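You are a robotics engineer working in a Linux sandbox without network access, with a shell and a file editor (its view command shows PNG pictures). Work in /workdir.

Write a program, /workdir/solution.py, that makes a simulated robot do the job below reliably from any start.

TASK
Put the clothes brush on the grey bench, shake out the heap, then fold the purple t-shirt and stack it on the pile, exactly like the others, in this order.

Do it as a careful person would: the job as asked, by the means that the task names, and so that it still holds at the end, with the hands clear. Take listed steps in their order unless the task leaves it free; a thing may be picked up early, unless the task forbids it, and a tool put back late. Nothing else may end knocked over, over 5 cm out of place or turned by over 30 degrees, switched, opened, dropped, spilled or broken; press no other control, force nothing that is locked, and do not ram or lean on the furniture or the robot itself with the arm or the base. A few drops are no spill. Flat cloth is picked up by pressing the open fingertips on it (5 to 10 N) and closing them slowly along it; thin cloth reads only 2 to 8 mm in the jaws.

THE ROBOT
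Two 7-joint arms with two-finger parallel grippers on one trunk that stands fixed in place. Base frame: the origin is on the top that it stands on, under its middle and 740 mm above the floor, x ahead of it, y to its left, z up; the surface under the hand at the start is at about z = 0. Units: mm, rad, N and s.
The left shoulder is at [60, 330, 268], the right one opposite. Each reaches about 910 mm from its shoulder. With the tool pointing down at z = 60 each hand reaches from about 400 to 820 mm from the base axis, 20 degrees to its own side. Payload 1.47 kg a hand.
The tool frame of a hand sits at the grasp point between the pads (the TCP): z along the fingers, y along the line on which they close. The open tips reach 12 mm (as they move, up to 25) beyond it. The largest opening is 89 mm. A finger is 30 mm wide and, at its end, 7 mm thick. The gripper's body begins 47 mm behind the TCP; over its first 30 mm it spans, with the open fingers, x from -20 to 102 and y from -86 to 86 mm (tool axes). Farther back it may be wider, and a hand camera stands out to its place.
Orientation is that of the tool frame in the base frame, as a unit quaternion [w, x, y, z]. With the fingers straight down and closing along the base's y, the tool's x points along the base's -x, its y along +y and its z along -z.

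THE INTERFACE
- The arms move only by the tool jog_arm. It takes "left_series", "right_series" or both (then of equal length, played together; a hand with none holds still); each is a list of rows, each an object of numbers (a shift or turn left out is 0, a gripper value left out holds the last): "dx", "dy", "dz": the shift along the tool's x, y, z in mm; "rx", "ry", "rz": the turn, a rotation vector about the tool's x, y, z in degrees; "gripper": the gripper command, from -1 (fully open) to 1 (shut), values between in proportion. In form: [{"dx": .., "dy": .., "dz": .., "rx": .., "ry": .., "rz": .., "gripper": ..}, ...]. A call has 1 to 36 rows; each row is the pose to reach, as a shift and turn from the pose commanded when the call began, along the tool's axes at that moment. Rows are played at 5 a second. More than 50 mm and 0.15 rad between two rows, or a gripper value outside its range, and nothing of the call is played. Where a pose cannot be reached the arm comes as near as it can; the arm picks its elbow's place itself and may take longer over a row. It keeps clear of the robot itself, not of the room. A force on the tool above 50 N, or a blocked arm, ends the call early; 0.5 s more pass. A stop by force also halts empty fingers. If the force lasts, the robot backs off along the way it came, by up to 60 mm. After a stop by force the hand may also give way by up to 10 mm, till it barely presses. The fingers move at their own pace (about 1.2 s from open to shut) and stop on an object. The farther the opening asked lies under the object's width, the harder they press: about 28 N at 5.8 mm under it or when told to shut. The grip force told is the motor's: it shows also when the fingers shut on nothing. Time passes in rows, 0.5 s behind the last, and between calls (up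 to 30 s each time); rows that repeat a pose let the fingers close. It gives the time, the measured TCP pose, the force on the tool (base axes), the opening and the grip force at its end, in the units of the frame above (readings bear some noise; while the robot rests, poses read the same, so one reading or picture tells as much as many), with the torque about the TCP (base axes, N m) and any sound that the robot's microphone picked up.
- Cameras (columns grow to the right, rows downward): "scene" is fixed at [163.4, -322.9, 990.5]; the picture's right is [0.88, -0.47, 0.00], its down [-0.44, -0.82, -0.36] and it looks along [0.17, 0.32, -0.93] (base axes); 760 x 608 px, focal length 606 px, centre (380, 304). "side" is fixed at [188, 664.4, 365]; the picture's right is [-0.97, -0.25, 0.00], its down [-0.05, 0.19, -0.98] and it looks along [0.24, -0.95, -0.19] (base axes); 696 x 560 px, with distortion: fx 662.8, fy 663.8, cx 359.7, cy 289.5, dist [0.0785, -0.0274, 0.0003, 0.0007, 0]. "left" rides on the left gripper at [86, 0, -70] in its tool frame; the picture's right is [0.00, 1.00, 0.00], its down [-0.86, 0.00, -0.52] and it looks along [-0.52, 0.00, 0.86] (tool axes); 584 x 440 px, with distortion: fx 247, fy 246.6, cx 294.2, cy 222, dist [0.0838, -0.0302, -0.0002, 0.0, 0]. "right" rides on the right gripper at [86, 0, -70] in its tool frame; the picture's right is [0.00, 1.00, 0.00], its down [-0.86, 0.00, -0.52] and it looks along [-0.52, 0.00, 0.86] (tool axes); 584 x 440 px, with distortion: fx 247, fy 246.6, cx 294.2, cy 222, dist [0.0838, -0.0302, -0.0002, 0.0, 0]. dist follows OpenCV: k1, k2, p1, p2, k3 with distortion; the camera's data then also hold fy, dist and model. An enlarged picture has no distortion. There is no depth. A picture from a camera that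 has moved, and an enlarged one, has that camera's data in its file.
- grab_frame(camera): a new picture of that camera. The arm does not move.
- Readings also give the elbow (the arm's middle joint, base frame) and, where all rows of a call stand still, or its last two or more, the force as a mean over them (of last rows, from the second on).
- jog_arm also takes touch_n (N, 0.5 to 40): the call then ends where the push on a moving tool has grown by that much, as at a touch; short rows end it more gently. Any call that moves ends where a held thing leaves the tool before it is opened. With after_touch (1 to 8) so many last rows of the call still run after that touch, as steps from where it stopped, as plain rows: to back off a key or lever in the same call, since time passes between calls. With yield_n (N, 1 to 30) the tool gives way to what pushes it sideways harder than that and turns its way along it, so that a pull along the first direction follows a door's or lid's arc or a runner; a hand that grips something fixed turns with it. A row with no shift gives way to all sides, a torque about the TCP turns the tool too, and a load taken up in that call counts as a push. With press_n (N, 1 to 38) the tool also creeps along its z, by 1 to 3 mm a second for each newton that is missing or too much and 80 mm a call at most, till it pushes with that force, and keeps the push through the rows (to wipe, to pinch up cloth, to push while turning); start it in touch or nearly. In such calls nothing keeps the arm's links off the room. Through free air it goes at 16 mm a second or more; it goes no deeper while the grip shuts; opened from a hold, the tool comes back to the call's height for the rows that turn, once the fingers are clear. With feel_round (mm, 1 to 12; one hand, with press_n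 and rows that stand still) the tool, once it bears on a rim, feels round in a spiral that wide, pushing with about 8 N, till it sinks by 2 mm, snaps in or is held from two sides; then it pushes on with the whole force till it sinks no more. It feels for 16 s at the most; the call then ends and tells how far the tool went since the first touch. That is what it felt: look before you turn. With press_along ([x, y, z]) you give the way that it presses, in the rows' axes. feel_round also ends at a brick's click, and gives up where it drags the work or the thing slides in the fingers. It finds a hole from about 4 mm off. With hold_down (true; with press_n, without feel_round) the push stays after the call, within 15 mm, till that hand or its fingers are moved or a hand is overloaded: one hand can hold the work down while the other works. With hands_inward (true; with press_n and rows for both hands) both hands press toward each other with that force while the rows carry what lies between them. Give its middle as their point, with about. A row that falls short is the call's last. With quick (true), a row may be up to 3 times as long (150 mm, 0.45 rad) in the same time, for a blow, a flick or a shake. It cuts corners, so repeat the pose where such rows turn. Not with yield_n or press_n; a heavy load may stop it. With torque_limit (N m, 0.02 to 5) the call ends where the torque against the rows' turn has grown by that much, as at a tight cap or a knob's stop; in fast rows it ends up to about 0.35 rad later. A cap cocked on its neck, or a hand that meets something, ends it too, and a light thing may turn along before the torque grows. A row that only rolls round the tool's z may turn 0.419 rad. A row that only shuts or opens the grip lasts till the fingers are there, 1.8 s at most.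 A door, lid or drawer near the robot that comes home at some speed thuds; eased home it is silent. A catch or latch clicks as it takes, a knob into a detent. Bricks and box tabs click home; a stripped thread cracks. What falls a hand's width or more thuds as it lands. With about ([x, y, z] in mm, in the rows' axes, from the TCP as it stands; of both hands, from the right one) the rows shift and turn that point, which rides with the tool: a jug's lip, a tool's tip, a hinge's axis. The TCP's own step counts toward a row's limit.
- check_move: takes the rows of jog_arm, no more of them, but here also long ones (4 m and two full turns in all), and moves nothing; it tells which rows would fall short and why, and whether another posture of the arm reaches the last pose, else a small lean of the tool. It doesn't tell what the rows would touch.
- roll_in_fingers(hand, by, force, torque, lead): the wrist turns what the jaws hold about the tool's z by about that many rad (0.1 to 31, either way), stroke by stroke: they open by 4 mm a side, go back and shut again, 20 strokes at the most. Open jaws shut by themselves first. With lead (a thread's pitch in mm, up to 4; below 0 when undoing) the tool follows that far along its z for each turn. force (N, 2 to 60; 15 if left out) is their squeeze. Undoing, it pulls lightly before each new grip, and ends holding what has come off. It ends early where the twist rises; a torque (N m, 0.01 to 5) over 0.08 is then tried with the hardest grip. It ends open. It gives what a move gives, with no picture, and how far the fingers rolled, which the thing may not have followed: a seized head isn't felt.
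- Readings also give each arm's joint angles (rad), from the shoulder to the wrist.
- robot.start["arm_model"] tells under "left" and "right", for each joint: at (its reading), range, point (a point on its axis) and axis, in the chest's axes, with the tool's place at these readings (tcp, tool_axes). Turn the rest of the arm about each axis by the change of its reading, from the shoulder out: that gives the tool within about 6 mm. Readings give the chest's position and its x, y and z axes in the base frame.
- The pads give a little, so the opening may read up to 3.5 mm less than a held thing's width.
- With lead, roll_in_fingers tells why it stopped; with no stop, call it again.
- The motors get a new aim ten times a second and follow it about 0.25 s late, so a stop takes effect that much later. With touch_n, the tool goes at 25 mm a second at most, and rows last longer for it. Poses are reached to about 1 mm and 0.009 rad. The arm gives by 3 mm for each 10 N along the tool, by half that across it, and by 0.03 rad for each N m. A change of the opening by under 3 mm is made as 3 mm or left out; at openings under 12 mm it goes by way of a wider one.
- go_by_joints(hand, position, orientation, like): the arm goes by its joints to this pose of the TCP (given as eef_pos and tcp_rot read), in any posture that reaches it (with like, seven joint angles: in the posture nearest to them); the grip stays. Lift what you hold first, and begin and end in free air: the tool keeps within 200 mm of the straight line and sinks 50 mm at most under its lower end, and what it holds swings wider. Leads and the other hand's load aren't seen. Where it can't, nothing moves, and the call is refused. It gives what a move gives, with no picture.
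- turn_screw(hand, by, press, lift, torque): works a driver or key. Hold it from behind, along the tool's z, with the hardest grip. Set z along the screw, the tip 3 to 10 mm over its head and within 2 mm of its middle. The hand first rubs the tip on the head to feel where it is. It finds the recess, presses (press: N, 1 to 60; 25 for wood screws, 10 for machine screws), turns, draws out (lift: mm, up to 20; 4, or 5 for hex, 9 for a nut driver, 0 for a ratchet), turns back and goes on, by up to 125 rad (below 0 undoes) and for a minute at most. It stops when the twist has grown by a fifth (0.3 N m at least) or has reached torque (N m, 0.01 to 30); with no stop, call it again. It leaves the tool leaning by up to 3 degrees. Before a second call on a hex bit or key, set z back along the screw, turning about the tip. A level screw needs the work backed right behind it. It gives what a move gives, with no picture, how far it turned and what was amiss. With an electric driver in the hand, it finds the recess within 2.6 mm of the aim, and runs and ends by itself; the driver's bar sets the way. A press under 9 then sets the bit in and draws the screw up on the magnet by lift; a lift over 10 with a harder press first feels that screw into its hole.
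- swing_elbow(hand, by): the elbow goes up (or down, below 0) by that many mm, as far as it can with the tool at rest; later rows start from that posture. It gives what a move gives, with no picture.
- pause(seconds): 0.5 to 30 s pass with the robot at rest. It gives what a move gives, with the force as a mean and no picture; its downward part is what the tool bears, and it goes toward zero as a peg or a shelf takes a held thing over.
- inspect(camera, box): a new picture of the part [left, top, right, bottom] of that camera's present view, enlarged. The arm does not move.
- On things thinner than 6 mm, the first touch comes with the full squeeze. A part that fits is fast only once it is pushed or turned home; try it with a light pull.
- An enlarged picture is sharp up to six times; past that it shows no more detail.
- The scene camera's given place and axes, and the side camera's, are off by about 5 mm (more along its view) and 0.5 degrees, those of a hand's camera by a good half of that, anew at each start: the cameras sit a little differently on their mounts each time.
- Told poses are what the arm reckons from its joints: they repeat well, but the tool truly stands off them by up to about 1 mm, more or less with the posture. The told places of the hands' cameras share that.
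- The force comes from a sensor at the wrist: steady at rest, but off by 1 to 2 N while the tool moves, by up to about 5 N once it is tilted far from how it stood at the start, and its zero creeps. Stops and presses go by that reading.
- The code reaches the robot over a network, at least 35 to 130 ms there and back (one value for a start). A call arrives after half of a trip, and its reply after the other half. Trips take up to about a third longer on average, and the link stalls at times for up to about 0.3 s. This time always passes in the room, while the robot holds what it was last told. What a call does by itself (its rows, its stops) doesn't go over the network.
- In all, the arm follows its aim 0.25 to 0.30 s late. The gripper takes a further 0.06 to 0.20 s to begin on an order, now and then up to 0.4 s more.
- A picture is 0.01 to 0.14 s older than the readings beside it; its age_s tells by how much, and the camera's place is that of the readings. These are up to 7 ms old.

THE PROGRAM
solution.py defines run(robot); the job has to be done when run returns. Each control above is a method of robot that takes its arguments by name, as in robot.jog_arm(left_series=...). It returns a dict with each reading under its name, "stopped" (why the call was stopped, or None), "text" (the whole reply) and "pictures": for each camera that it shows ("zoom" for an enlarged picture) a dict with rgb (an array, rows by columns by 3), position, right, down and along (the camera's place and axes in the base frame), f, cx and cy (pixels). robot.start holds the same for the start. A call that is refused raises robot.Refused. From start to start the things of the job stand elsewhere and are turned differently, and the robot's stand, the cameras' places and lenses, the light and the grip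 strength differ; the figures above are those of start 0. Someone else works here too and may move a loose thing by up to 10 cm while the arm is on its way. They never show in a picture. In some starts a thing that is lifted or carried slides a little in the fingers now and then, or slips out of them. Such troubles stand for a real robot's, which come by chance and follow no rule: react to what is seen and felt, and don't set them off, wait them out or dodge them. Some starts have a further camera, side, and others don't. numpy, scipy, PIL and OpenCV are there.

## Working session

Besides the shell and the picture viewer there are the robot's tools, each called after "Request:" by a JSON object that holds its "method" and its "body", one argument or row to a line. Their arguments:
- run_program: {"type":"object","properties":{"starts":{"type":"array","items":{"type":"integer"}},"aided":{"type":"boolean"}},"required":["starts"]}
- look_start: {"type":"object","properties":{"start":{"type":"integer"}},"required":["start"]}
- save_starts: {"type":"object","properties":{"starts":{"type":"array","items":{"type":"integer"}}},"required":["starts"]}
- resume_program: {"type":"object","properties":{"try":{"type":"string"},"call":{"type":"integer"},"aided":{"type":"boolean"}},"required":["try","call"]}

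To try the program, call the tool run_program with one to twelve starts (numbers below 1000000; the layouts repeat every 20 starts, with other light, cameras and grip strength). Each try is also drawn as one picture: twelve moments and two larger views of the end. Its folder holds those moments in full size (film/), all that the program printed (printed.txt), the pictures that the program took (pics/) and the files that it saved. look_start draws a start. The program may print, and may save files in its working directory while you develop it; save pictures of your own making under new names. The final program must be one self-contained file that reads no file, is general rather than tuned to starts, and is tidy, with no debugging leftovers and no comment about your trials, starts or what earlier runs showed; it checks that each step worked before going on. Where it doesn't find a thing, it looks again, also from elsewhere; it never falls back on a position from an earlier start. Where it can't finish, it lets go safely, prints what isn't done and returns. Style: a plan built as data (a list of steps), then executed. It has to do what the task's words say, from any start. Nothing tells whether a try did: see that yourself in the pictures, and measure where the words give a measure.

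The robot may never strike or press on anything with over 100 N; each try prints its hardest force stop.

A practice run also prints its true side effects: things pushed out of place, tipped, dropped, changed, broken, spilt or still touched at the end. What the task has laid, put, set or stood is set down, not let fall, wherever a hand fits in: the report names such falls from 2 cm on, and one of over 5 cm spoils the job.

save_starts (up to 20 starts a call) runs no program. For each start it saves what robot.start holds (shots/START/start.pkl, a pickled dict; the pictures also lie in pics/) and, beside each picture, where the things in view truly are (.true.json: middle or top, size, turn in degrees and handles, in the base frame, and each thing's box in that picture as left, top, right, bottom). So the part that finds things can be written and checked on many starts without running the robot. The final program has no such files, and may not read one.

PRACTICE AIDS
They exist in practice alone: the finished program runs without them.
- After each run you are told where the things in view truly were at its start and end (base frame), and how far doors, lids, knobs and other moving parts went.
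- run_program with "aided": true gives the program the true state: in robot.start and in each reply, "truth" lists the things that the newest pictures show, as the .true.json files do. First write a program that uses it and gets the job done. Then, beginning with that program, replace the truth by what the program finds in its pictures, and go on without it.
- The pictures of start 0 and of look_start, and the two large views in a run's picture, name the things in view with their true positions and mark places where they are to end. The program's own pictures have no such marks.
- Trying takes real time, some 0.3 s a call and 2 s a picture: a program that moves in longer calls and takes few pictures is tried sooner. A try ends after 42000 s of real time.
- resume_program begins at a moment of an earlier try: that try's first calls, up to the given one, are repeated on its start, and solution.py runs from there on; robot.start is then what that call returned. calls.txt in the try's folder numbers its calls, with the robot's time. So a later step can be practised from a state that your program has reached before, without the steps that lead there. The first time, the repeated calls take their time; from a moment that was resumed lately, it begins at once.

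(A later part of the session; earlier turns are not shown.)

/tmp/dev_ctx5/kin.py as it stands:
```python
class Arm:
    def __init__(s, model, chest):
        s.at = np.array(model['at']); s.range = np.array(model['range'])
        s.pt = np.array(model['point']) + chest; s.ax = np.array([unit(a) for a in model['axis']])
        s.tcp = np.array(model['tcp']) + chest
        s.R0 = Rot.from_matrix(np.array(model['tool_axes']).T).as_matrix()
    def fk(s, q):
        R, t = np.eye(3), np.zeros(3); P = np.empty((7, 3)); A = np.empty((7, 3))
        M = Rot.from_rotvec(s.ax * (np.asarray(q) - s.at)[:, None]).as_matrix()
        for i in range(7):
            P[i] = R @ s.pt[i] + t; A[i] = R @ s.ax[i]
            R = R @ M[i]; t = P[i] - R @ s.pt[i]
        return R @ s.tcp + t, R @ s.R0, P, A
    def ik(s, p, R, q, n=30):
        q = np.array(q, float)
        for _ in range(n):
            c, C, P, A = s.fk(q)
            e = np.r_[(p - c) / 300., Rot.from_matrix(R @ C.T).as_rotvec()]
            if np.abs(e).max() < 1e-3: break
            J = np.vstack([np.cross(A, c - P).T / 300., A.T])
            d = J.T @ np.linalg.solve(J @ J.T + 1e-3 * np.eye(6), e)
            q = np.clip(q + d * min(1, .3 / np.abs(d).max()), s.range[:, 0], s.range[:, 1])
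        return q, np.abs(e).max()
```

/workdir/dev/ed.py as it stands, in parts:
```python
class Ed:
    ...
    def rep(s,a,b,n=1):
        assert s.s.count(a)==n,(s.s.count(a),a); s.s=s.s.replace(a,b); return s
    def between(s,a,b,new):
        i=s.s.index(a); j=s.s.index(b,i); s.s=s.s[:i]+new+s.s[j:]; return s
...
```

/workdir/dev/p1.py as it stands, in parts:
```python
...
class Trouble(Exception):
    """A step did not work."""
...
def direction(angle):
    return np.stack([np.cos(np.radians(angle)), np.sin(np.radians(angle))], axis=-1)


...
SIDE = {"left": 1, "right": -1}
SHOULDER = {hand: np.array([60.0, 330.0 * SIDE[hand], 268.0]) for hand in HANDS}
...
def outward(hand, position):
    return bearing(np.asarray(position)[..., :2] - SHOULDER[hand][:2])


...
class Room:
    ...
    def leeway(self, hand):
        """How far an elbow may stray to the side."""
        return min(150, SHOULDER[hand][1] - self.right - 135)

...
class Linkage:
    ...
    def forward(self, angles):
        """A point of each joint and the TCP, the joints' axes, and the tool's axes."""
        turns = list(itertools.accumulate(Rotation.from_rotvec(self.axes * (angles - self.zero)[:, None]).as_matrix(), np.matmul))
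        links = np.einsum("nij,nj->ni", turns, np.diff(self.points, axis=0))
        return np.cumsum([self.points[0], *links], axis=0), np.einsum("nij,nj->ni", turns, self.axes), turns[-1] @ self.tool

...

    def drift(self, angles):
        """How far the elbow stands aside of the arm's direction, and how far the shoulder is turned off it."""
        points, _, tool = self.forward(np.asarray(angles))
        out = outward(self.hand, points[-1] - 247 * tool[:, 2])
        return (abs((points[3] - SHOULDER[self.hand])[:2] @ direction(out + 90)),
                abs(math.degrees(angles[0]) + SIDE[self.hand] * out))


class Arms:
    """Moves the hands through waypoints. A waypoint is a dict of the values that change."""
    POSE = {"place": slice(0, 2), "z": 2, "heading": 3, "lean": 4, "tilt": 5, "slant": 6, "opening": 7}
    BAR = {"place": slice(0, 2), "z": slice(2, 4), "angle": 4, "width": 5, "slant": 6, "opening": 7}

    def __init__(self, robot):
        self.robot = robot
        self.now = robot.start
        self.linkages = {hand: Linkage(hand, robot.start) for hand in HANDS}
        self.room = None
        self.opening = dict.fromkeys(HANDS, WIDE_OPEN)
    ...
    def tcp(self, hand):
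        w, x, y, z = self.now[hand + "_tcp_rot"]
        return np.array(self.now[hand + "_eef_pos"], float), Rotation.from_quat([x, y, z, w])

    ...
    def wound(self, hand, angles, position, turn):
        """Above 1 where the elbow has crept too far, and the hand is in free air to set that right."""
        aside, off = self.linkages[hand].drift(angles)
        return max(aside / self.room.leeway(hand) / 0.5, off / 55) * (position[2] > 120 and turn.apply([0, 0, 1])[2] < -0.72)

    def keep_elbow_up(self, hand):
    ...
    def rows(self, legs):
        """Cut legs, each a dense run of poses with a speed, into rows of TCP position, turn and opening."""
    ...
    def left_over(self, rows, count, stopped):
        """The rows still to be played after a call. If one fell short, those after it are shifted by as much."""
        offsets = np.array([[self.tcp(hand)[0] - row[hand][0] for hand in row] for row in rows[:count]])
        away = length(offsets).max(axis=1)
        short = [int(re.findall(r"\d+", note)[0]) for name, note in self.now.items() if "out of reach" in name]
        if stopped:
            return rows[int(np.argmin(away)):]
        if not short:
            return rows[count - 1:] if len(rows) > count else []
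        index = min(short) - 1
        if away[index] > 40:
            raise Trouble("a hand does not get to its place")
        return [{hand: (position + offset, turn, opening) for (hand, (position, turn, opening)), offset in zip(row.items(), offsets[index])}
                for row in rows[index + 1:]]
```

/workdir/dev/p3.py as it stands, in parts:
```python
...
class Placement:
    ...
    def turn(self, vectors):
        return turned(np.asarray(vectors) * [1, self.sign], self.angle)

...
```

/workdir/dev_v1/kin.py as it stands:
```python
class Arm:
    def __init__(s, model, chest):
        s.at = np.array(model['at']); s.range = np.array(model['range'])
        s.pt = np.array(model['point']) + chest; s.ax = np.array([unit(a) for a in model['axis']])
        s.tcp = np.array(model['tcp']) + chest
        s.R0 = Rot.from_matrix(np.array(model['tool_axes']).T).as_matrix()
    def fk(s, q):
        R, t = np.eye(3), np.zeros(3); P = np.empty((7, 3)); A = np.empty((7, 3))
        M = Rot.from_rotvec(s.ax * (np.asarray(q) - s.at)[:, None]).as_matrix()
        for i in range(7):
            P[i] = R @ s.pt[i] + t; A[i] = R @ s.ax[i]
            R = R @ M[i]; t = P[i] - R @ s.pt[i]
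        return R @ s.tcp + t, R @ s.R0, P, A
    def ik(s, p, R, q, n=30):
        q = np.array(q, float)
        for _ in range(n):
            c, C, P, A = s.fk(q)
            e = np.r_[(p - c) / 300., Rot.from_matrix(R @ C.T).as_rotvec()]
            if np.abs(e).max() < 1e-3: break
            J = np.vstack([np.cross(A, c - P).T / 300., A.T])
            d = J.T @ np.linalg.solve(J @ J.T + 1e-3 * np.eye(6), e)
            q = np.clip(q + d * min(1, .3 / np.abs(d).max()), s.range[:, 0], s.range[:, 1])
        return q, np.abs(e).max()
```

View /tmp/m.png

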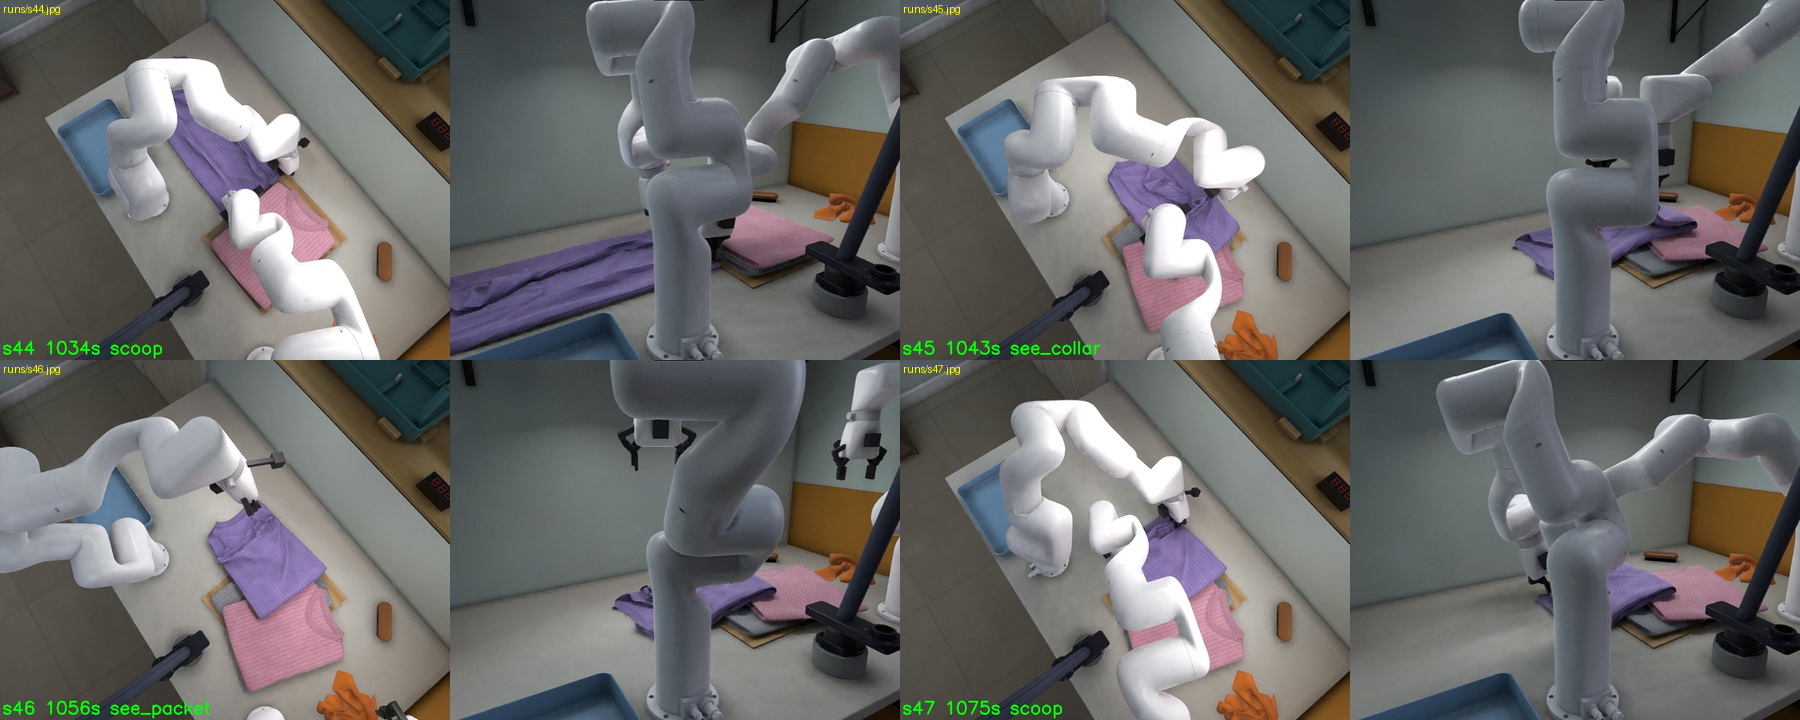

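```bash
cd /workdir; grep -l 'steps farther' runs/017_*/log.txt; for f in $(grep -l 'steps farther' runs/017_*/log.txt); do grep -B6 'steps farther' $f | grep -v File | cut -c1-700 | head -12; done; grep -h -o "hand out of reach[^}]*" runs/017_*/log.txt | cut -c1-200 | sed 's/[0-9.]\+/N/g' | sort | uniq -c | sort -rn | head; grep -n "ARM-\|def _clear\|def self_\|def hits" sim/mock.py | head -20
```

```text
runs/017_start64/log.txt
1083.2   jog 4 {quick: True}  | r [228, 161, 281, 0, 22] gap 88.8 g0.1 F[0.4, -0.2, 0.1] e[44, -321, 565] q[0.9, -0.2, 0.4, 0.1, 1.2]
1083.2 > pinch ({right: ([239.5, 243.4], 85.6)}) {top: 8}
1084.5   jog 6 {quick: True}  | r [232, 196, 221, 36, 13] gap 60.0 g0.1 F[0.3, -0.4, 0.3] e[94, -257, 555] q[0.9, 0.1, 0.4, -0.0, 0.7]
1084.5    TEXT ([-8.7, -52.1, 82.5]) {stopped: None, clock: 1084.5, right hand out of reach, approached as far as the arm can: row 3 (row 3: the arm would meet the other arm; short by 14.0 mm and 0.122 rad), right joints allow a turn about the tool's z of: (2.4, -1.2), hardest press of base, trunk or arm so far: 67 N, stops so far: 1} clock: 1084.5 / left_eef_pos: [368.9, 679.4, 321.2] / left_tcp_rot: [-0.002, 0.912, 0.41, -0.002] / left_force: [-0.7, 0.2, -0.7] / left_torque: [-0.02, -0.1, -0.04] / left_finger_gap: 4.4 / left_grip_force: 28.2 / left_joint angles: [-0.794, -0.044, -0.049, 1.822, -0.007, 1.365, 0.003] / left_elbow: [86.1, 359.9, 563.0] / right_eef_pos: [230.8, 191.3, 242.5] /
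1086.3   jog 3 {quick: True}  | r [234, 209, 198, 56, 7] gap 60.0 g0.1 F[0.6, 0.0, 0.4] e[117, -226, 541] q[0.9, 0.2, 0.4, -0.1, 0.4]
1086.3    TEXT ([-4.3, -30.3, 48.3]) {stopped: None, clock: 1086.3, right hand out of reach, approached as far as the arm can: row 2 (row 2: the arm would meet the other arm; short by 29.0 mm and 0.279 rad), right joints allow a turn about the tool's z of: (2.8, -0.9), hardest press of base, trunk or arm so far: 67 N, stops so far: 1} clock: 1086.3 / left_eef_pos: [369.0, 679.2, 321.1] / left_tcp_rot: [-0.002, 0.912, 0.41, -0.002] / left_force: [-0.6, 0.2, -0.7] / left_torque: [-0.03, -0.09, -0.04] / left_finger_gap: 4.4 / left_grip_force: 28.3 / left_joint angles: [-0.794, -0.044, -0.049, 1.822, -0.007, 1.365, 0.003] / left_elbow: [86.1, 359.9, 563.0] / right_eef_pos: [233.4, 206.1, 219.9] 
1086.3 !!!!! shake out the heap Refused('row 1 steps farther than a row can; nothing moved') Traceback (most recent call last):
--
               ~~~~~~~~~~~~~~~~~~^^^^^^^^^^^^^^^^^^^^^
           ~~~~~~~~~~~~^^
      2 hand out of reach, approached as far as the arm can: row N (row N: the arm would meet the other arm; short by N mm and N rad), right joints allow a turn about the tool's z of: (N, -N), hard
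      1 hand out of reach, approached as far as the arm can: row N (row N: the arm would meet the other arm; short by N mm and N rad), right joints allow a turn about the tool's z of: (N, -N), harde
      1 hand out of reach, approached as far as the arm can: row N (row N: the arm would meet the other arm; short by N mm and N rad), left joints allow a turn about the tool's z of: (N, N)
      1 hand out of reach, approached as far as the arm can: row N (row N: the arm would meet the other arm; short by N mm and N rad) / right_eef_pos: [N, -N, N] / right_tcp_rot: [-N, N
      1 hand out of reach, approached as far as the arm can: row N (row N: the arm is stretched; short by N mm and N rad), left joints allow a turn about the tool's z of: (N, -N), right joints al
      1 hand out of reach, approached as far as the arm can: row N (row N: the arm is stretched; short by N mm and N rad) / right_eef_pos: [N, -N, N] / right_tcp_rot: [N, N, N, 
66:            s.warn('ARM-rightwall '+h,l[:,1].min()-85-s.room.right); s.warn('ARM-pole '+h,length(l[:,:2]).min()-55-40); s.warn('ARM-shelf '+h,np.maximum(s.room.back-300-l[:,0],715-l[:,2]).min()-52)
67:            s.warn('ARM-tray '+h,np.hypot(np.maximum(s.tray.box.distance(l[8:,:2]),0),np.maximum(l[8:,2]-s.tray.z-50,0)).min()-60 if s.rigid[h] is not s.tray else 0)
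68:            s.warn('ARM-low '+h,l[:26,2].min()-230); s.warn('ARM-near '+h,length(P[4]-SHOULDER[h])-180)
69:            s.warn('ARM-limit '+h,np.degrees(np.minimum(s.q[h]-s.arm[h].range[:,0],s.arm[h].range[:,1]-s.q[h]).min())-6)
70:            s.warn('ARM-off '+h,200-abs((P[3]-SHOULDER[h])@unit(np.cross([0,0,1],P[4]-SHOULDER[h]))))
71:            o=[x for x in HANDS if x!=h][0]; s.warn('ARM-foot '+h,np.hypot(length(l[:,:2]-SHOULDER[o][:2]),np.maximum(l[:,2]-300,0)).min()-125)
72:        s.warn('ARM-arms',apart(s.arm,s.q)-30)
```

```bash
cd /workdir && sed -n 52,74p sim/mock.py | cut -c1-260; grep -n "def apart" -A12 -r sim/*.py dev/kin.py | cut -c1-260; grep -h -o "> pinch ({right: ([^)]*)}) {top: 8}" runs/017_*/log.txt | sed 's/> pinch ({right: //' | awk '{gsub(/[\[\](),}]/," "); if ($2>60) print $1,$2,$3}' | tr '\n' ';'; grep -n "hand out of reach" runs/017_*/log.txt | cut -c1-60; grep -n TUNE sim/*.py dev/*.py | grep -v '^dev/p4' | cut -c1-120
```

```text
        d=dict(clock=s.t,stopped=stopped,text='',pictures={})
        for h in HANDS:
            w=s.p[h]-s.R[h].apply([76,0,247])-SHOULDER[h]; l=length(w); up=np.array([0,0,1.])-w*w[2]/l/l
            d.update({h+'_eef_pos':s.p[h].tolist(),h+'_tcp_rot':np.roll(s.R[h].as_quat(),1).tolist(),h+'_finger_gap':round(s.g[h],1),h+'_force':s.F[h].round(1).tolist(),h+'_grip_force':28.*(s.g[h]>s.aimg[h]+.5),
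                      h+'_joint angles':s.q[h].round(2).tolist(),h+'_elbow':s.arm[h].fk(s.q[h])[2][3]})
        return d
    def warn(s,k,v):
        k=k.replace(' left',' L').replace(' right',' R')+'@'+s.tag[:9]
        if v<s.warned.get(k,(-1,))[0]: s.warned[k]=(round(float(v)),round(s.t))
    def joints(s):
        L={}
        for h in HANDS:
            s.q[h],err=s.arm[h].ik(s.p[h],s.R[h].as_matrix(),s.q[h]); s.warn('ik '+h,6-err*300); _,_,P,A=s.arm[h].fk(s.q[h])
            knee=P[4]+A[4]*((P[3]-P[4])@A[4]); ch=[P[1],P[3],knee,P[4],P[6],s.p[h]-s.R[h].apply([0,0,130])]; L[h]=l=np.vstack([np.linspace(a,b,8) for a,b in zip(ch,ch[1:])])
            s.warn('ARM-rightwall '+h,l[:,1].min()-85-s.room.right); s.warn('ARM-pole '+h,length(l[:,:2]).min()-55-40); s.warn('ARM-shelf '+h,np.maximum(s.room.back-300-l[:,0],715-l[:,2]).min()-52)
            s.warn('ARM-tray '+h,np.hypot(np.maximum(s.tray.box.distance(l[8:,:2]),0),np.maximum(l[8:,2]-s.tray.z-50,0)).min()-60 if s.rigid[h] is not s.tray else 0)
            s.warn('ARM-low '+h,l[:26,2].min()-230); s.warn('ARM-near '+h,length(P[4]-SHOULDER[h])-180)
            s.warn('ARM-limit '+h,np.degrees(np.minimum(s.q[h]-s.arm[h].range[:,0],s.arm[h].range[:,1]-s.q[h]).min())-6)
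            s.warn('ARM-off '+h,200-abs((P[3]-SHOULDER[h])@unit(np.cross([0,0,1],P[4]-SHOULDER[h]))))
            o=[x for x in HANDS if x!=h][0]; s.warn('ARM-foot '+h,np.hypot(length(l[:,:2]-SHOULDER[o][:2]),np.maximum(l[:,2]-300,0)).min()-125)
        s.warn('ARM-arms',apart(s.arm,s.q)-30)
    def swing_elbow(s,hand,by):
        h=hand; s.swings+=1; R=s.R[h].as_matrix()
dev/kin.py:27:def apart(arms, q):
dev/kin.py-28-    (L, r), (R, _) = (chain(arms[h], q[h]) for h in HANDS); return (length(L[:, None] - R[None]) - r - r[:, None]).min()
dev/kin.py:29:def apart0(arms, q):
dev/kin.py-30-    L = []
dev/kin.py-31-    for h in HANDS:
dev/kin.py-32-        c, C, P, A = arms[h].fk(q[h]); knee = P[4] + A[4] * ((P[3] - P[4]) @ A[4]); ch = [P[1], P[3], knee, P[4], c - 247 * C[:, 2], c - 130 * C[:, 2]]
dev/kin.py-33-        L.append(np.vstack([np.linspace(a, b, 14) for a, b in zip(ch, ch[1:])]))
dev/kin.py-34-    return length(L[0][:, None] - L[1][None]).min()
332.9 352.9 78.1;281.5 304.6 80.0;308.7 331.6 70.4;307.3 365.9 73.6;239.5 243.4 85.6;307.3 218.5 90.4;247.0 300.6 80.0;287.2 380.8 68.0;317.4 243.0 79.2;204.2 109.0 63.2;182.5 81.6 73.3;240.9 169.6 71.1;299.3 263.4 86.1;runs/017_start61/log.txt:327: 556.9    TEXT ([14.9, 20.5, 16
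runs/017_start64/log.txt:657:1084.5    TEXT ([-8.7, -52.1, 8
runs/017_start64/log.txt:659:1086.3    TEXT ([-4.3, -30.3, 4
runs/017_start64/log.txt:700:1100.3    TEXT ([-66.6, 596.8, 
runs/017_start79/log.txt:288: 464.1    TEXT ([-12.1, 1.3, -9
sim/mock.py:245:    kw={a.split('=')[0]:eval(a.split('=')[1]) for a in sys.argv[1:] if '=' in a}; lim=kw.pop('lim',500);
dev/dbg.py:122:    TUNE.update(_VAR.get(int(re.findall(r'\d+', os.getcwd())[-1]) % 20, {}))
dev/e11.py:4:    h = TUNE.get('h', 20)
dev/e11.py:25:    for op in TUNE['ops'].split():
```

```bash
cd /workdir && sed -n 283,292p runs/017_start79/log.txt | cut -c1-420; sed -n 324,329p runs/017_start61/log.txt | cut -c1-420; cat dev/kin.py | sed -n 1,28p | cut -c1-240
```

```text
 460.9   jog 17 {}  | l [424, -458, 75, 78, 48] gap 8.4 g16.3 F[-1.7, -0.1, 1.4] e[199, 73, 323] q[1.0, 1.2, 0.2, -0.0, 2.4] | r [378, -679, 73, 79, 0] gap 9.6 g19.3 F[-0.6, 1.0, 1.4] e[173, -392, 536] q[-0.3, 0.3, -0.5, 0.1, -2.3]
 460.9 SHOT 22 laid
 460.9 TRUE {centre: [-33.0, 7.0], corners: [[-169.0, -148.0], [73.0, -128.0], [54.0, 140.0], [-180.0, 140.0]], top_z: 111.0, own_corners: [[65.0, 96.0], [75.0, -63.0], [33.0, 58.0], [31.0, 63.0]], lies_open: 0.2, neck: [25.0, 13.0]}
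 460.9 TRUE pink [6.2, 1.6] 0.0
 464.1   jog 13 {}  | l [487, -471, 76, 78, 62] gap 56.0 g0.1 F[-0.2, 0.1, 0.1] e[197, 74, 204] q[1.2, 1.6, -0.5, 0.1, 2.8] | r [451, -696, 78, 78, 8] gap 56.0 g0.1 F[0.1, 0.2, 0.2] e[182, -399, 531] q[-0.4, 0.3, -0.4, 0.4, -2.4]
 464.1    TEXT ([-12.1, 1.3, -93.8], [-4.5, 0.3, -94.4]) {stopped: None, clock: 464.1, left hand out of reach, approached as far as the arm can: row 10 (row 10: the arm is stretched; short by 11.0 mm and 0.017 rad), left joints allow a turn about the tool's z of: (6.1, -0.3), right joints allow a turn about the tool's z of: (5.9, -0.7)} clock: 464.1 / left_eef_pos: [475.5, -455.4, 86.4] / left_tcp_rot: [0.518, 0.644,
 466.1   jog 3 {}  | l [487, -471, 170, 78, 68] gap 56.0 g0.0 F[0.3, -0.4, -1.0] e[198, 69, 306] q[1.1, 1.3, -0.1, -0.1, 2.5] | r [450, -696, 171, 79, 0] gap 56.0 g0.1 F[0.0, 0.3, 0.1] e[171, -390, 538] q[-0.3, 0.3, -0.5, 0.2, -2.2]
 466.1 ===== square it up real 117 min
 466.1 > edges_on_pile () 
 470.0   jog 12 {quick: True}  | l [384, 407, 283, 56, 0] gap 88.4 g0.0 F[0.2, 0.1, 0.1] e[-43, 403, 537] q[0.4, -0.6, -0.5, -0.3, 1.0]
 555.0 UNWIND right (-0.7, -0.5, -0.0, 2.2, -0.0, 1.4, 0.0)
 555.0 > pinch ({left: ([191.0, -230.8], -99.2)}) {top: 10.0}
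 556.9   jog 6 {quick: True}  | l [206, -211, 156, -92, 2] gap 59.7 g0.0 F[-0.4, 0.7, 0.0] e[125, 202, 529] q[1.0, 0.3, 0.4, -0.2, -0.2]
 556.9    TEXT ([14.9, 20.5, 16.4]) {stopped: None, clock: 556.9, left hand out of reach, approached as far as the arm can: row 6 (row 6: the arm would meet the other arm; short by 30.0 mm and 0.14 rad), left joints allow a turn about the tool's z of: (0.2, 0.0)} clock: 556.9 / left_eef_pos: [205.9, -210.3, 178.4] / left_tcp_rot: [-0.008, -0.696, 0.718, -0.017] / left_force: [-0.4, 0.7, 0.0] / left_torque: [-0.1, -0.
 558.9   jog 3 {}  | l [206, -211, 14, -92, 0] gap 59.7 g0.1 F[-0.2, 0.6, 0.1] e[151, 147, 484] q[1.0, 0.6, 0.3, -0.2, -0.1]
 563.3   jog 7 {press_n: 6}  | l [207, -213, 7, -92, 1] gap 7.6 g16.1 F[0.2, 0.7, 5.3] e[152, 145, 482] q[1.0, 0.6, 0.3, -0.2, -0.1]
class Arm:
    def __init__(s, model, chest):
        s.at = np.array(model['at']); s.range = np.array(model['range'])
        s.pt = np.array(model['point']) + chest; s.ax = np.array([unit(a) for a in model['axis']])
        s.tcp = np.array(model['tcp']) + chest
        s.R0 = Rot.from_matrix(np.array(model['tool_axes']).T).as_matrix()
    def fk(s, q):
        R, t = np.eye(3), np.zeros(3); P = np.empty((7, 3)); A = np.empty((7, 3))
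        M = Rot.from_rotvec(s.ax * (np.asarray(q) - s.at)[:, None]).as_matrix()
        for i in range(7):
            P[i] = R @ s.pt[i] + t; A[i] = R @ s.ax[i]
            R = R @ M[i]; t = P[i] - R @ s.pt[i]
        return R @ s.tcp + t, R @ s.R0, P, A
    def ik(s, p, R, q, n=30):
        q = np.array(q, float)
        for _ in range(n):
            c, C, P, A = s.fk(q)
            e = np.r_[(p - c) / 300., Rot.from_matrix(R @ C.T).as_rotvec()]
            if np.abs(e).max() < 1e-3: break
            J = np.vstack([np.cross(A, c - P).T / 300., A.T])
            d = J.T @ np.linalg.solve(J @ J.T + 1e-3 * np.eye(6), e)
            q = np.clip(q + d * min(1, .3 / np.abs(d).max()), s.range[:, 0], s.range[:, 1])
        return q, np.abs(e).max()
def chain(arm, q):
    c, C, P, A = arm.fk(q); knee = P[4] + A[4] * ((P[3] - P[4]) @ A[4]); z = C[:, 2]; f = c - 275 * z
    return np.vstack([np.linspace(P[3] + 1.7 * (knee - P[3]) + 38 * A[3], P[4] + 19 * A[5] - 41 * A[4], 16), np.linspace(P[4] - 26 * A[5], f, 5), np.linspace(f, c - 150 * z, 5), np.linspace(P[1], P[3], 10)]), np.r_[[31] * 16, [36] * 5, [40]
def apart(arms, q):
    (L, r), (R, _) = (chain(arms[h], q[h]) for h in HANDS); return (length(L[:, None] - R[None]) - r - r[:, None]).min()
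```

```bash
cd /workdir && for s in 64 65; do grep -A7 -B2 '===== fold the hem over' runs/017_start$s/log.txt | cut -c1-400; echo; done; cat sim/par.sh
```

```text
 771.1 SHOT 31 scoop
 772.4   jog 3 {}  | r [272, 171, 20, 3, 0] gap 4.0 g27.8 F[0.3, 0.0, -0.6] e[149, -132, 472] q[1.1, 0.6, 0.1, -0.2, 1.3]
 772.4 ===== fold the hem over real 168 min
 776.8   jog 14 {} stopped in row 14 (right hand): the arm was blocked; the commanded pose is now the measured one | l [487, -316, 141, 0, 1] gap 6.0 g18.1 F[-0.9, 0.7, -0.4] e[235, 129, 400] q[0.8, 0.9, 0.2, 0.1, 0.9] | r [272, -320, 141, 1, -1] gap 4.0 g28.1 F[0.2, -0.2, -0.3] e[-69, -443, 511] q[0.7, -0.8, -0.2, -0.5, 0.7]
 776.8 !!!!! fold the hem over Trouble('the arm was stopped: stopped in row 14 (right hand): the arm was blocked; the commanded pose is now the measured one') 
 777.6   jog 1 {}  | l [488, -316, 131, 0, 0] gap 6.0 g18.8 F[-0.8, 1.0, -0.2] e[237, 124, 391] q[0.8, 1.0, 0.2, 0.1, 0.9] | r [272, -319, 130, 1, 0] gap 4.0 g27.6 F[0.0, -0.5, -0.4] e[-68, -441, 513] q[0.6, -0.8, -0.2, -0.5, 0.7]
 778.6 UNWIND right (0.4, -0.8, 0.0, 2.9, -0.4, 1.2, 0.6)
 783.4   jog 23 {touch_n: 4} stopped in row 21 (left hand): the force on the tool changed by as much as was asked; the commanded pose now lies on the row's line, as far along as the tool got | l [487, -317, 44, 0, 0] gap 6.0 g18.6 F[-0.5, 0.2, 1.8] e[245, 117, 362] q[0.8, 1.1, 0.2, 0.1, 0.8] | r [273, -319, 39, 1, -4] gap 4.0 g28.0 F[0.4, -0.2, -0.3] e[-1, -351, 559] q[0.3, -0.4, 0.0, -0.5, 0.7]
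 786.2   jog 11 {}  | l [487, -317, 217, 0, 4] gap 60.0 g0.2 F[0.1, 0.4, -0.6] e[227, 136, 420] q[0.8, 0.9, 0.2, 0.1, 0.9] | r [273, -320, 220, 1, -2] gap 59.6 g0.1 F[0.3, 0.2, 0.0] e[-104, -403, 506] q[0.4, -0.8, 0.0, -0.3, 0.5]
 788.7   jog 8 {quick: True}  | l [380, 411, 292, 40, 2] gap 88.8 g0.2 F[-0.9, 0.2, 0.2] e[-57, 372, 538] q[0.2, -0.6, -0.4, -0.1, 0.6]

 434.8 SHOT 15 scoop
 436.4   jog 3 {}  | r [263, 160, 19, 2, 0] gap 4.0 g7.5 F[-0.1, 0.0, -0.6] e[148, -140, 480] q[1.1, 0.6, 0.1, -0.2, 1.3]
 436.4 ===== fold the hem over real 93 min
 440.8   jog 14 {} stopped in row 14 (right hand): the arm was blocked (forearm on something outside); the commanded pose is now the measured one | l [487, -307, 140, 2, 1] gap 4.0 g4.0 F[1.2, 0.2, -0.1] e[242, 141, 409] q[0.7, 0.9, 0.3, -0.0, 0.9] | r [268, -311, 139, 2, 0] gap 4.0 g7.3 F[0.0, 0.0, -0.5] e[-70, -444, 510] q[0.7, -0.8, -0.2, -0.5, 0.7]
 440.8 !!!!! fold the hem over Trouble('the arm was stopped: stopped in row 14 (right hand): the arm was blocked (forearm on something outside); the commanded pose is now the measured one') 
 441.7   jog 1 {}  | l [488, -307, 130, 2, 0] gap 4.0 g4.0 F[0.9, 0.4, 0.3] e[243, 138, 403] q[0.7, 0.9, 0.3, -0.0, 0.9] | r [268, -311, 130, 3, 0] gap 4.0 g7.8 F[-0.1, 0.0, -0.4] e[-68, -442, 513] q[0.7, -0.8, -0.2, -0.5, 0.7]
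 447.1   jog 23 {touch_n: 4}  | l [488, -307, 20, 2, 0] gap 4.0 g4.2 F[0.8, 0.3, 0.9] e[255, 125, 362] q[0.8, 1.1, 0.3, -0.0, 0.9] | r [269, -311, 20, 2, -6] gap 4.0 g7.6 F[-0.3, -0.2, 0.0] e[40, -359, 564] q[0.6, -0.3, -0.2, -0.6, 0.8]
 450.4   jog 11 {}  | l [487, -308, 220, 2, 2] gap 60.0 g0.0 F[0.9, 0.2, 0.5] e[232, 142, 422] q[0.8, 0.9, 0.3, -0.0, 1.0] | r [268, -311, 221, 2, -2] gap 60.0 g0.1 F[-0.1, -0.4, -0.4] e[-78, -451, 502] q[0.7, -0.8, -0.1, -0.4, 0.6]
 453.1   jog 9 {quick: True}  | l [340, 509, 299, 45, 0] gap 88.3 g0.0 F[0.3, 0.7, 0.2] e[-58, 347, 541] q[-0.0, -0.6, -0.4, -0.2, 0.4]
 454.5 UNWIND left (-0.6, -0.5, -0.0, 2.3, 0.0, 1.4, 0.2)

#!/bin/bash
# par.sh "opts" starts...
cd /workdir; o=$1; shift; echo "$@" | tr ' ' '\n' | xargs -P2 -I{} sh -c "python3 sim/mock.py {} $o > /tmp/mk_{}.out 2>&1"; for s in "$@"; do cat /tmp/mk_$s.out; done
```

```bash
cd /workdir/dev && cat > /tmp/e1.py <<'EOF'
from ed import Ed
with Ed('p1.py') as e:
    e.between('    def drift(self, angles):', '\n\nclass Arms:', '''    def drift(self, angles):
        """How far the elbow stands aside of the arm's direction and the shoulder is turned off it; and the forearm's least y."""
        points, axes, tool = self.forward(np.asarray(angles))
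        out = outward(self.hand, points[-1] - 247 * tool[:, 2])
        return (abs((points[3] - SHOULDER[self.hand])[:2] @ direction(out + 90)),
                abs(math.degrees(angles[0]) + SIDE[self.hand] * out), points[3, 1] - 55 * abs(axes[3, 1]) - 50)
''')
    e.rep('''        aside, off = self.linkages[hand].drift(angles)
        return max(aside / self.room.leeway(hand) / 0.5, off / 55) * (position[2] > 120 and turn.apply([0, 0, 1])[2] < -0.72)
''', '''        aside, off, least_y = self.linkages[hand].drift(angles)
        in_free_air = position[2] > 120 and turn.apply([0, 0, 1])[2] < -0.72
        return in_free_air * max(aside / self.room.leeway(hand) / 0.5, off / 55, (self.room.right + 75 - least_y) / 35)
''')
    e.rep('''        if away[index] > 40:
            raise Trouble("a hand does not get to its place")
        return [{hand: (position + offset, turn, opening) for (hand, (position, turn, opening)), offset in zip(row.items(), offsets[index])}
                for row in rows[index + 1:]]
''', '''        shifts = dict(zip(rows[0], offsets[index]))
        twists = {hand: self.tcp(hand)[1] * turn.inv() for hand, (_, turn, _) in rows[index].items()}
        if away[index] > 40 or max(twist.magnitude() for twist in twists.values()) > 0.25:
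            raise Trouble("a hand does not get to its place")
        return [{hand: (position + shifts[hand], twists[hand] * turn, opening) for hand, (position, turn, opening) in row.items()}
                for row in rows[index + 1:]]
''')
EOF
cat ed.py; PYTHONPATH=. python /tmp/e1.py; grep -n -A8 "def drift" p1.py
```

```text
class Ed:
    def __init__(s,f): s.f=f; s.s=open(f).read()
    def rep(s,a,b,n=1):
        assert s.s.count(a)==n,(s.s.count(a),a); s.s=s.s.replace(a,b); return s
    def between(s,a,b,new):
        i=s.s.index(a); j=s.s.index(b,i); s.s=s.s[:i]+new+s.s[j:]; return s
    def __enter__(s): return s
    def __exit__(s,t,*a):
        if not t: open(s.f,'w').write(s.s)
220:    def drift(self, angles):
221-        """How far the elbow stands aside of the arm's direction and the shoulder is turned off it; and the forearm's least y."""
222-        points, axes, tool = self.forward(np.asarray(angles))
223-        out = outward(self.hand, points[-1] - 247 * tool[:, 2])
224-        return (abs((points[3] - SHOULDER[self.hand])[:2] @ direction(out + 90)),
225-                abs(math.degrees(angles[0]) + SIDE[self.hand] * out), points[3, 1] - 55 * abs(axes[3, 1]) - 50)
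226-
227-
228-class Arms:
```

```bash
cd /workdir && for s in 60 61 63 64 65 66 68 70 71 74 78 79; do echo -n "$s: "; awk '/===== take the hem/{f=1} /===== fold the hem/{f=0} f' runs/017_start$s/log.txt | grep -E 'touch_n: 22|press_n' | grep -oE '[lr] \[[^]]*\] gap [0-9.]* g[0-9.]* F\[[^]]*\]' | awk '{gsub(/[\[\],]/," "); printf "%s z%s gap %s Fz%s | ", $1,$4,$8,$13}'; echo; done
```

```text
60: l z4 gap 58.9 Fz5.6 | l z8 gap 3.5 Fz4.6 | r z4 gap 58.9 Fz5.5 | r z8 gap 3.5 Fz3.5 | 
61: l z3 gap 58.3 Fz5.7 | l z7 gap 4.3 Fz4.9 | r z4 gap 58.3 Fz7.1 | r z8 gap 4.3 Fz4.7 | 
63: l z2 gap 59.1 Fz5.7 | l z6 gap 6.4 Fz5.0 | r z3 gap 58.9 Fz7.7 | r z5 gap 40.5 Fz6.7 | r z6 gap 34.5 Fz1.3 | r z14 gap 3.9 Fz1.8 | 
64: l z3 gap 58.4 Fz6.2 | l z9 gap 6.8 Fz8.3 | r z3 gap 58.4 Fz6.5 | r z7 gap 4.4 Fz4.7 | 
65: l z7 gap 59.3 Fz5.4 | l z9 gap 4.8 Fz3.3 | r z3 gap 58.7 Fz6.5 | r z6 gap 4.4 Fz4.0 | 
66: l z2 gap 58.8 Fz5.1 | l z6 gap 6.8 Fz5.0 | r z3 gap 58.8 Fz5.5 | r z9 gap 4.8 Fz4.1 | 
68: l z2 gap 58.4 Fz5.7 | l z6 gap 4.8 Fz4.6 | r z3 gap 58.4 Fz5.6 | r z7 gap 6.4 Fz3.3 | 
70: l z2 gap 59.3 Fz5.5 | l z6 gap 6.1 Fz5.2 | r z4 gap 58.3 Fz4.9 | r z8 gap 4.0 Fz3.5 | 
71: l z7 gap 59.0 Fz5.6 | l z9 gap 4.3 Fz3.1 | r z3 gap 58.7 Fz5.9 | r z8 gap 4.0 Fz6.7 | l z7 gap 58.3 Fz5.8 | l z10 gap 4.3 Fz4.9 | r z6 gap 58.3 Fz5.6 | r z8 gap 2.5 Fz2.4 | 
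74: l z2 gap 59.2 Fz6.1 | l z6 gap 4.0 Fz5.1 | r z9 gap 58.0 Fz4.8 | r z10 gap 2.4 Fz1.3 | 
78: l z3 gap 58.0 Fz5.5 | l z8 gap 4.8 Fz5.8 | r z3 gap 58.9 Fz7.1 | r z7 gap 16.1 Fz2.4 | r z9 gap 3.9 Fz1.1 | 
79: l z9 gap 58.4 Fz5.0 | l z11 gap 6.0 Fz2.5 | r z3 gap 58.9 Fz5.9 | r z7 gap 4.8 Fz2.1 | 
```

```bash
cd /workdir && awk '/===== check the folded sides/{f=1} /===== fold the hem/{f=0} f' runs/017_start74/log.txt | cut -c1-250; ls runs/017_start74 | tr '\n' ' '; sed -n 1,12p dev/strips.py | cut -c1-200
```

```text
 345.9 ===== check the folded sides real 81 min
 348.9   jog 7 {quick: True}  | l [421, 323, 341, 0, 22] gap 88.8 g0.2 F[-0.1, 0.3, 0.3] e[-98, 310, 519] q[-0.1, -0.7, 0.1, 0.1, -0.0] | r [413, -37, 340, 0, 22] gap 88.8 g0.0 F[0.0, -0.3, 0.1] e[14, -373, 559] q[0.7, -0.4, -0.0, -0.0, 0.7]
 348.9 SHOT 13 see_shirt
 348.9 TRUE {centre: [377.0, 155.0], corners: [[244.0, 442.0], [239.0, -209.0], [507.0, -212.0], [497.0, 456.0]], top_z: 48.0, own_corners: [[436.0, -198.0], [321.0, -190.0], [422.0, 339.0], [388.0, 310.0]], lies_open: 0.5, neck: [389.0, 458.0]}
 348.9 > check_shape (Shirt, Box([375.4, 127.3], (682.7, 287.7), 90.9), (675, 284.0), (40, 24), 18) 
 348.9 ===== take the hem real 81 min
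 351.0   jog 5 {quick: True}  | l [271, 591, 310, 51, 0] gap 88.8 g0.1 F[-0.3, 0.7, -0.2] e[-35, 293, 548] q[-0.5, -0.5, -0.3, -0.1, 0.1]
 351.0 > find (pile, right, [389.8, -495.0], (340.0, 276.0), ((44.0, function))) 
 353.5   jog 6 {quick: True}  | r [385, -393, 341, -21, 17] gap 88.8 g0.1 F[-0.1, -0.2, 0.5] e[-107, -421, 498] q[0.4, -0.9, -0.4, -0.4, 0.5]
 355.7 UNWIND right (-0.2, -0.8, -0.0, 2.4, -0.0, 1.2, 0.2)
 357.5   jog 2 {quick: True}  | r [364, -482, 340, -27, 22] gap 88.8 g0.0 F[0.1, -0.1, 0.5] e[-114, -283, 505] q[-0.3, -0.8, -0.1, -0.1, 0.1]
 357.5 < find (Box([390.0, -494.8], (346.8, 279.1), 15.5), 44.0)
 357.5 > within_sides (Box([375.4, 127.3], (682.7, 287.7), 90.9), -256.3, 30) 
 357.5 < within_sides {left: -108.1, right: 109.5}
 357.5 > scoop ({left: [488.2, -174.6]}, 90.9, 58.0, 7, 9) 
 360.9   jog 8 {quick: True}  | l [490, -202, 138, 1, 2] gap 58.3 g0.0 F[-0.2, 0.1, 0.0] e[253, 140, 393] q[0.7, 1.0, 0.6, -0.6, 1.1]
 362.9   jog 3 {}  | l [490, -204, 10, 1, 0] gap 58.3 g0.0 F[-0.4, 0.6, -0.1] e[265, 129, 345] q[0.7, 1.2, 0.5, -0.6, 1.2]
 364.7   jog 6 {press_n: 6}  | l [490, -205, 2, 1, 0] gap 59.2 g1.5 F[-1.5, -0.4, 6.1] e[267, 130, 343] q[0.7, 1.2, 0.5, -0.6, 1.2]
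 367.4   jog 10 {touch_n: 22}  | l [489, -178, 6, 1, -1] gap 4.0 g27.3 F[0.0, -1.0, 5.1] e[267, 136, 357] q[0.7, 1.1, 0.5, -0.6, 1.2]
 367.4 SHOT 14 scoop
 369.5   jog 3 {}  | l [488, -177, 18, 1, 0] gap 4.0 g28.0 F[-0.4, 0.5, 0.0] e[292, 219, 418] q[0.3, 0.9, 0.7, -0.5, 1.1]
 370.8 > scoop ({right: [270.1, -147.7]}, 90.9, 58.0, 7, 9) 
 372.2   jog 4 {quick: True}  | r [270, -177, 135, 1, 0] gap 57.6 g0.1 F[-0.1, -0.1, 0.3] e[-89, -352, 525] q[0.2, -0.7, 0.3, 0.3, 0.3]
 374.2   jog 3 {}  | r [269, -176, 10, 1, 0] gap 58.0 g0.2 F[1.0, -0.3, 2.6] e[35, -320, 564] q[0.3, -0.2, 0.3, 0.5, 0.1]
 376.0   jog 6 {press_n: 6}  | r [269, -176, 9, 1, 0] gap 58.0 g1.3 F[-0.4, -0.9, 4.8] e[35, -320, 564] q[0.3, -0.2, 0.3, 0.5, 0.1]
 378.6   jog 10 {touch_n: 22}  | r [270, -152, 10, 1, 0] gap 2.4 g27.2 F[-0.1, -1.0, 1.3] e[45, -317, 565] q[0.4, -0.2, 0.3, 0.6, 0.1]
 378.6 SHOT 15 scoop
 379.9   jog 3 {}  | r [270, -152, 22, 1, 0] gap 2.4 g28.1 F[0.3, 0.0, 0.3] e[44, -300, 564] q[0.2, -0.2, 0.7, -0.1, 0.8]
calls.txt d01.png d02.png d03.png d04.png d05.png d06.png d07.png d08.png d09.png d10.png d11.png d12.png d13.png d14.png d15.png d16.png d17.png d18.png d19.png d20.png d21.png d22.png d23.png film.png log.txt printed.txt s01.jpg s02.jpg s03.jpg s04.jpg s05.jpg s06.jpg s07.jpg s08.jpg s09.jpg s10.jpg s11.jpg s12.jpg s13.jpg s14.jpg s15.jpg s16.jpg s17.jpg s18.jpg s19.jpg s20.jpg s21.jpg s22.jpg s23.jpg s24.jpg s25.jpg solution.py # strips.py run starts: before and after the second fold
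import sys,re,ast,cv2,numpy as np,glob
sys.path.insert(0,'/workdir/dev'); import geo
ims=[]
for s in sys.argv[2:]:
    d=f'/workdir/runs/{sys.argv[1]}_start{s}'; cx,cy=geo.truth(int(s)%20)['grey bench']['top'][:2]; tr=None; L=open(d+'/log.txt').read().split('\n'); step=''
    def pic(n,tr,marks,txt):
        im=cv2.imread(f'{d}/d{n:02d}.png'); k=1.3; im=cv2.resize(im,None,fx=k,fy=k,interpolation=cv2.INTER_CUBIC); px=lambda p:(int((cy+730-p[1])/2.5*k),int((cx+410-p[0])/2.5*k))
        if tr:
            P=ast.literal_eval(re.search(r'own_corners: (\[\[.*?\]\])',tr)[1])+[ast.literal_eval(re.search(r'neck: (\[.*?\])',tr)[1])]
            for p,t in zip(P,'HhSsN'): cv2.putText(im,t,tuple(np.add(px(p),[-4,5]).tolist()),0,.45,(0,0,255),1)
        for m in marks: cv2.circle(im,px(m),4,(0,255,0),-1)
```

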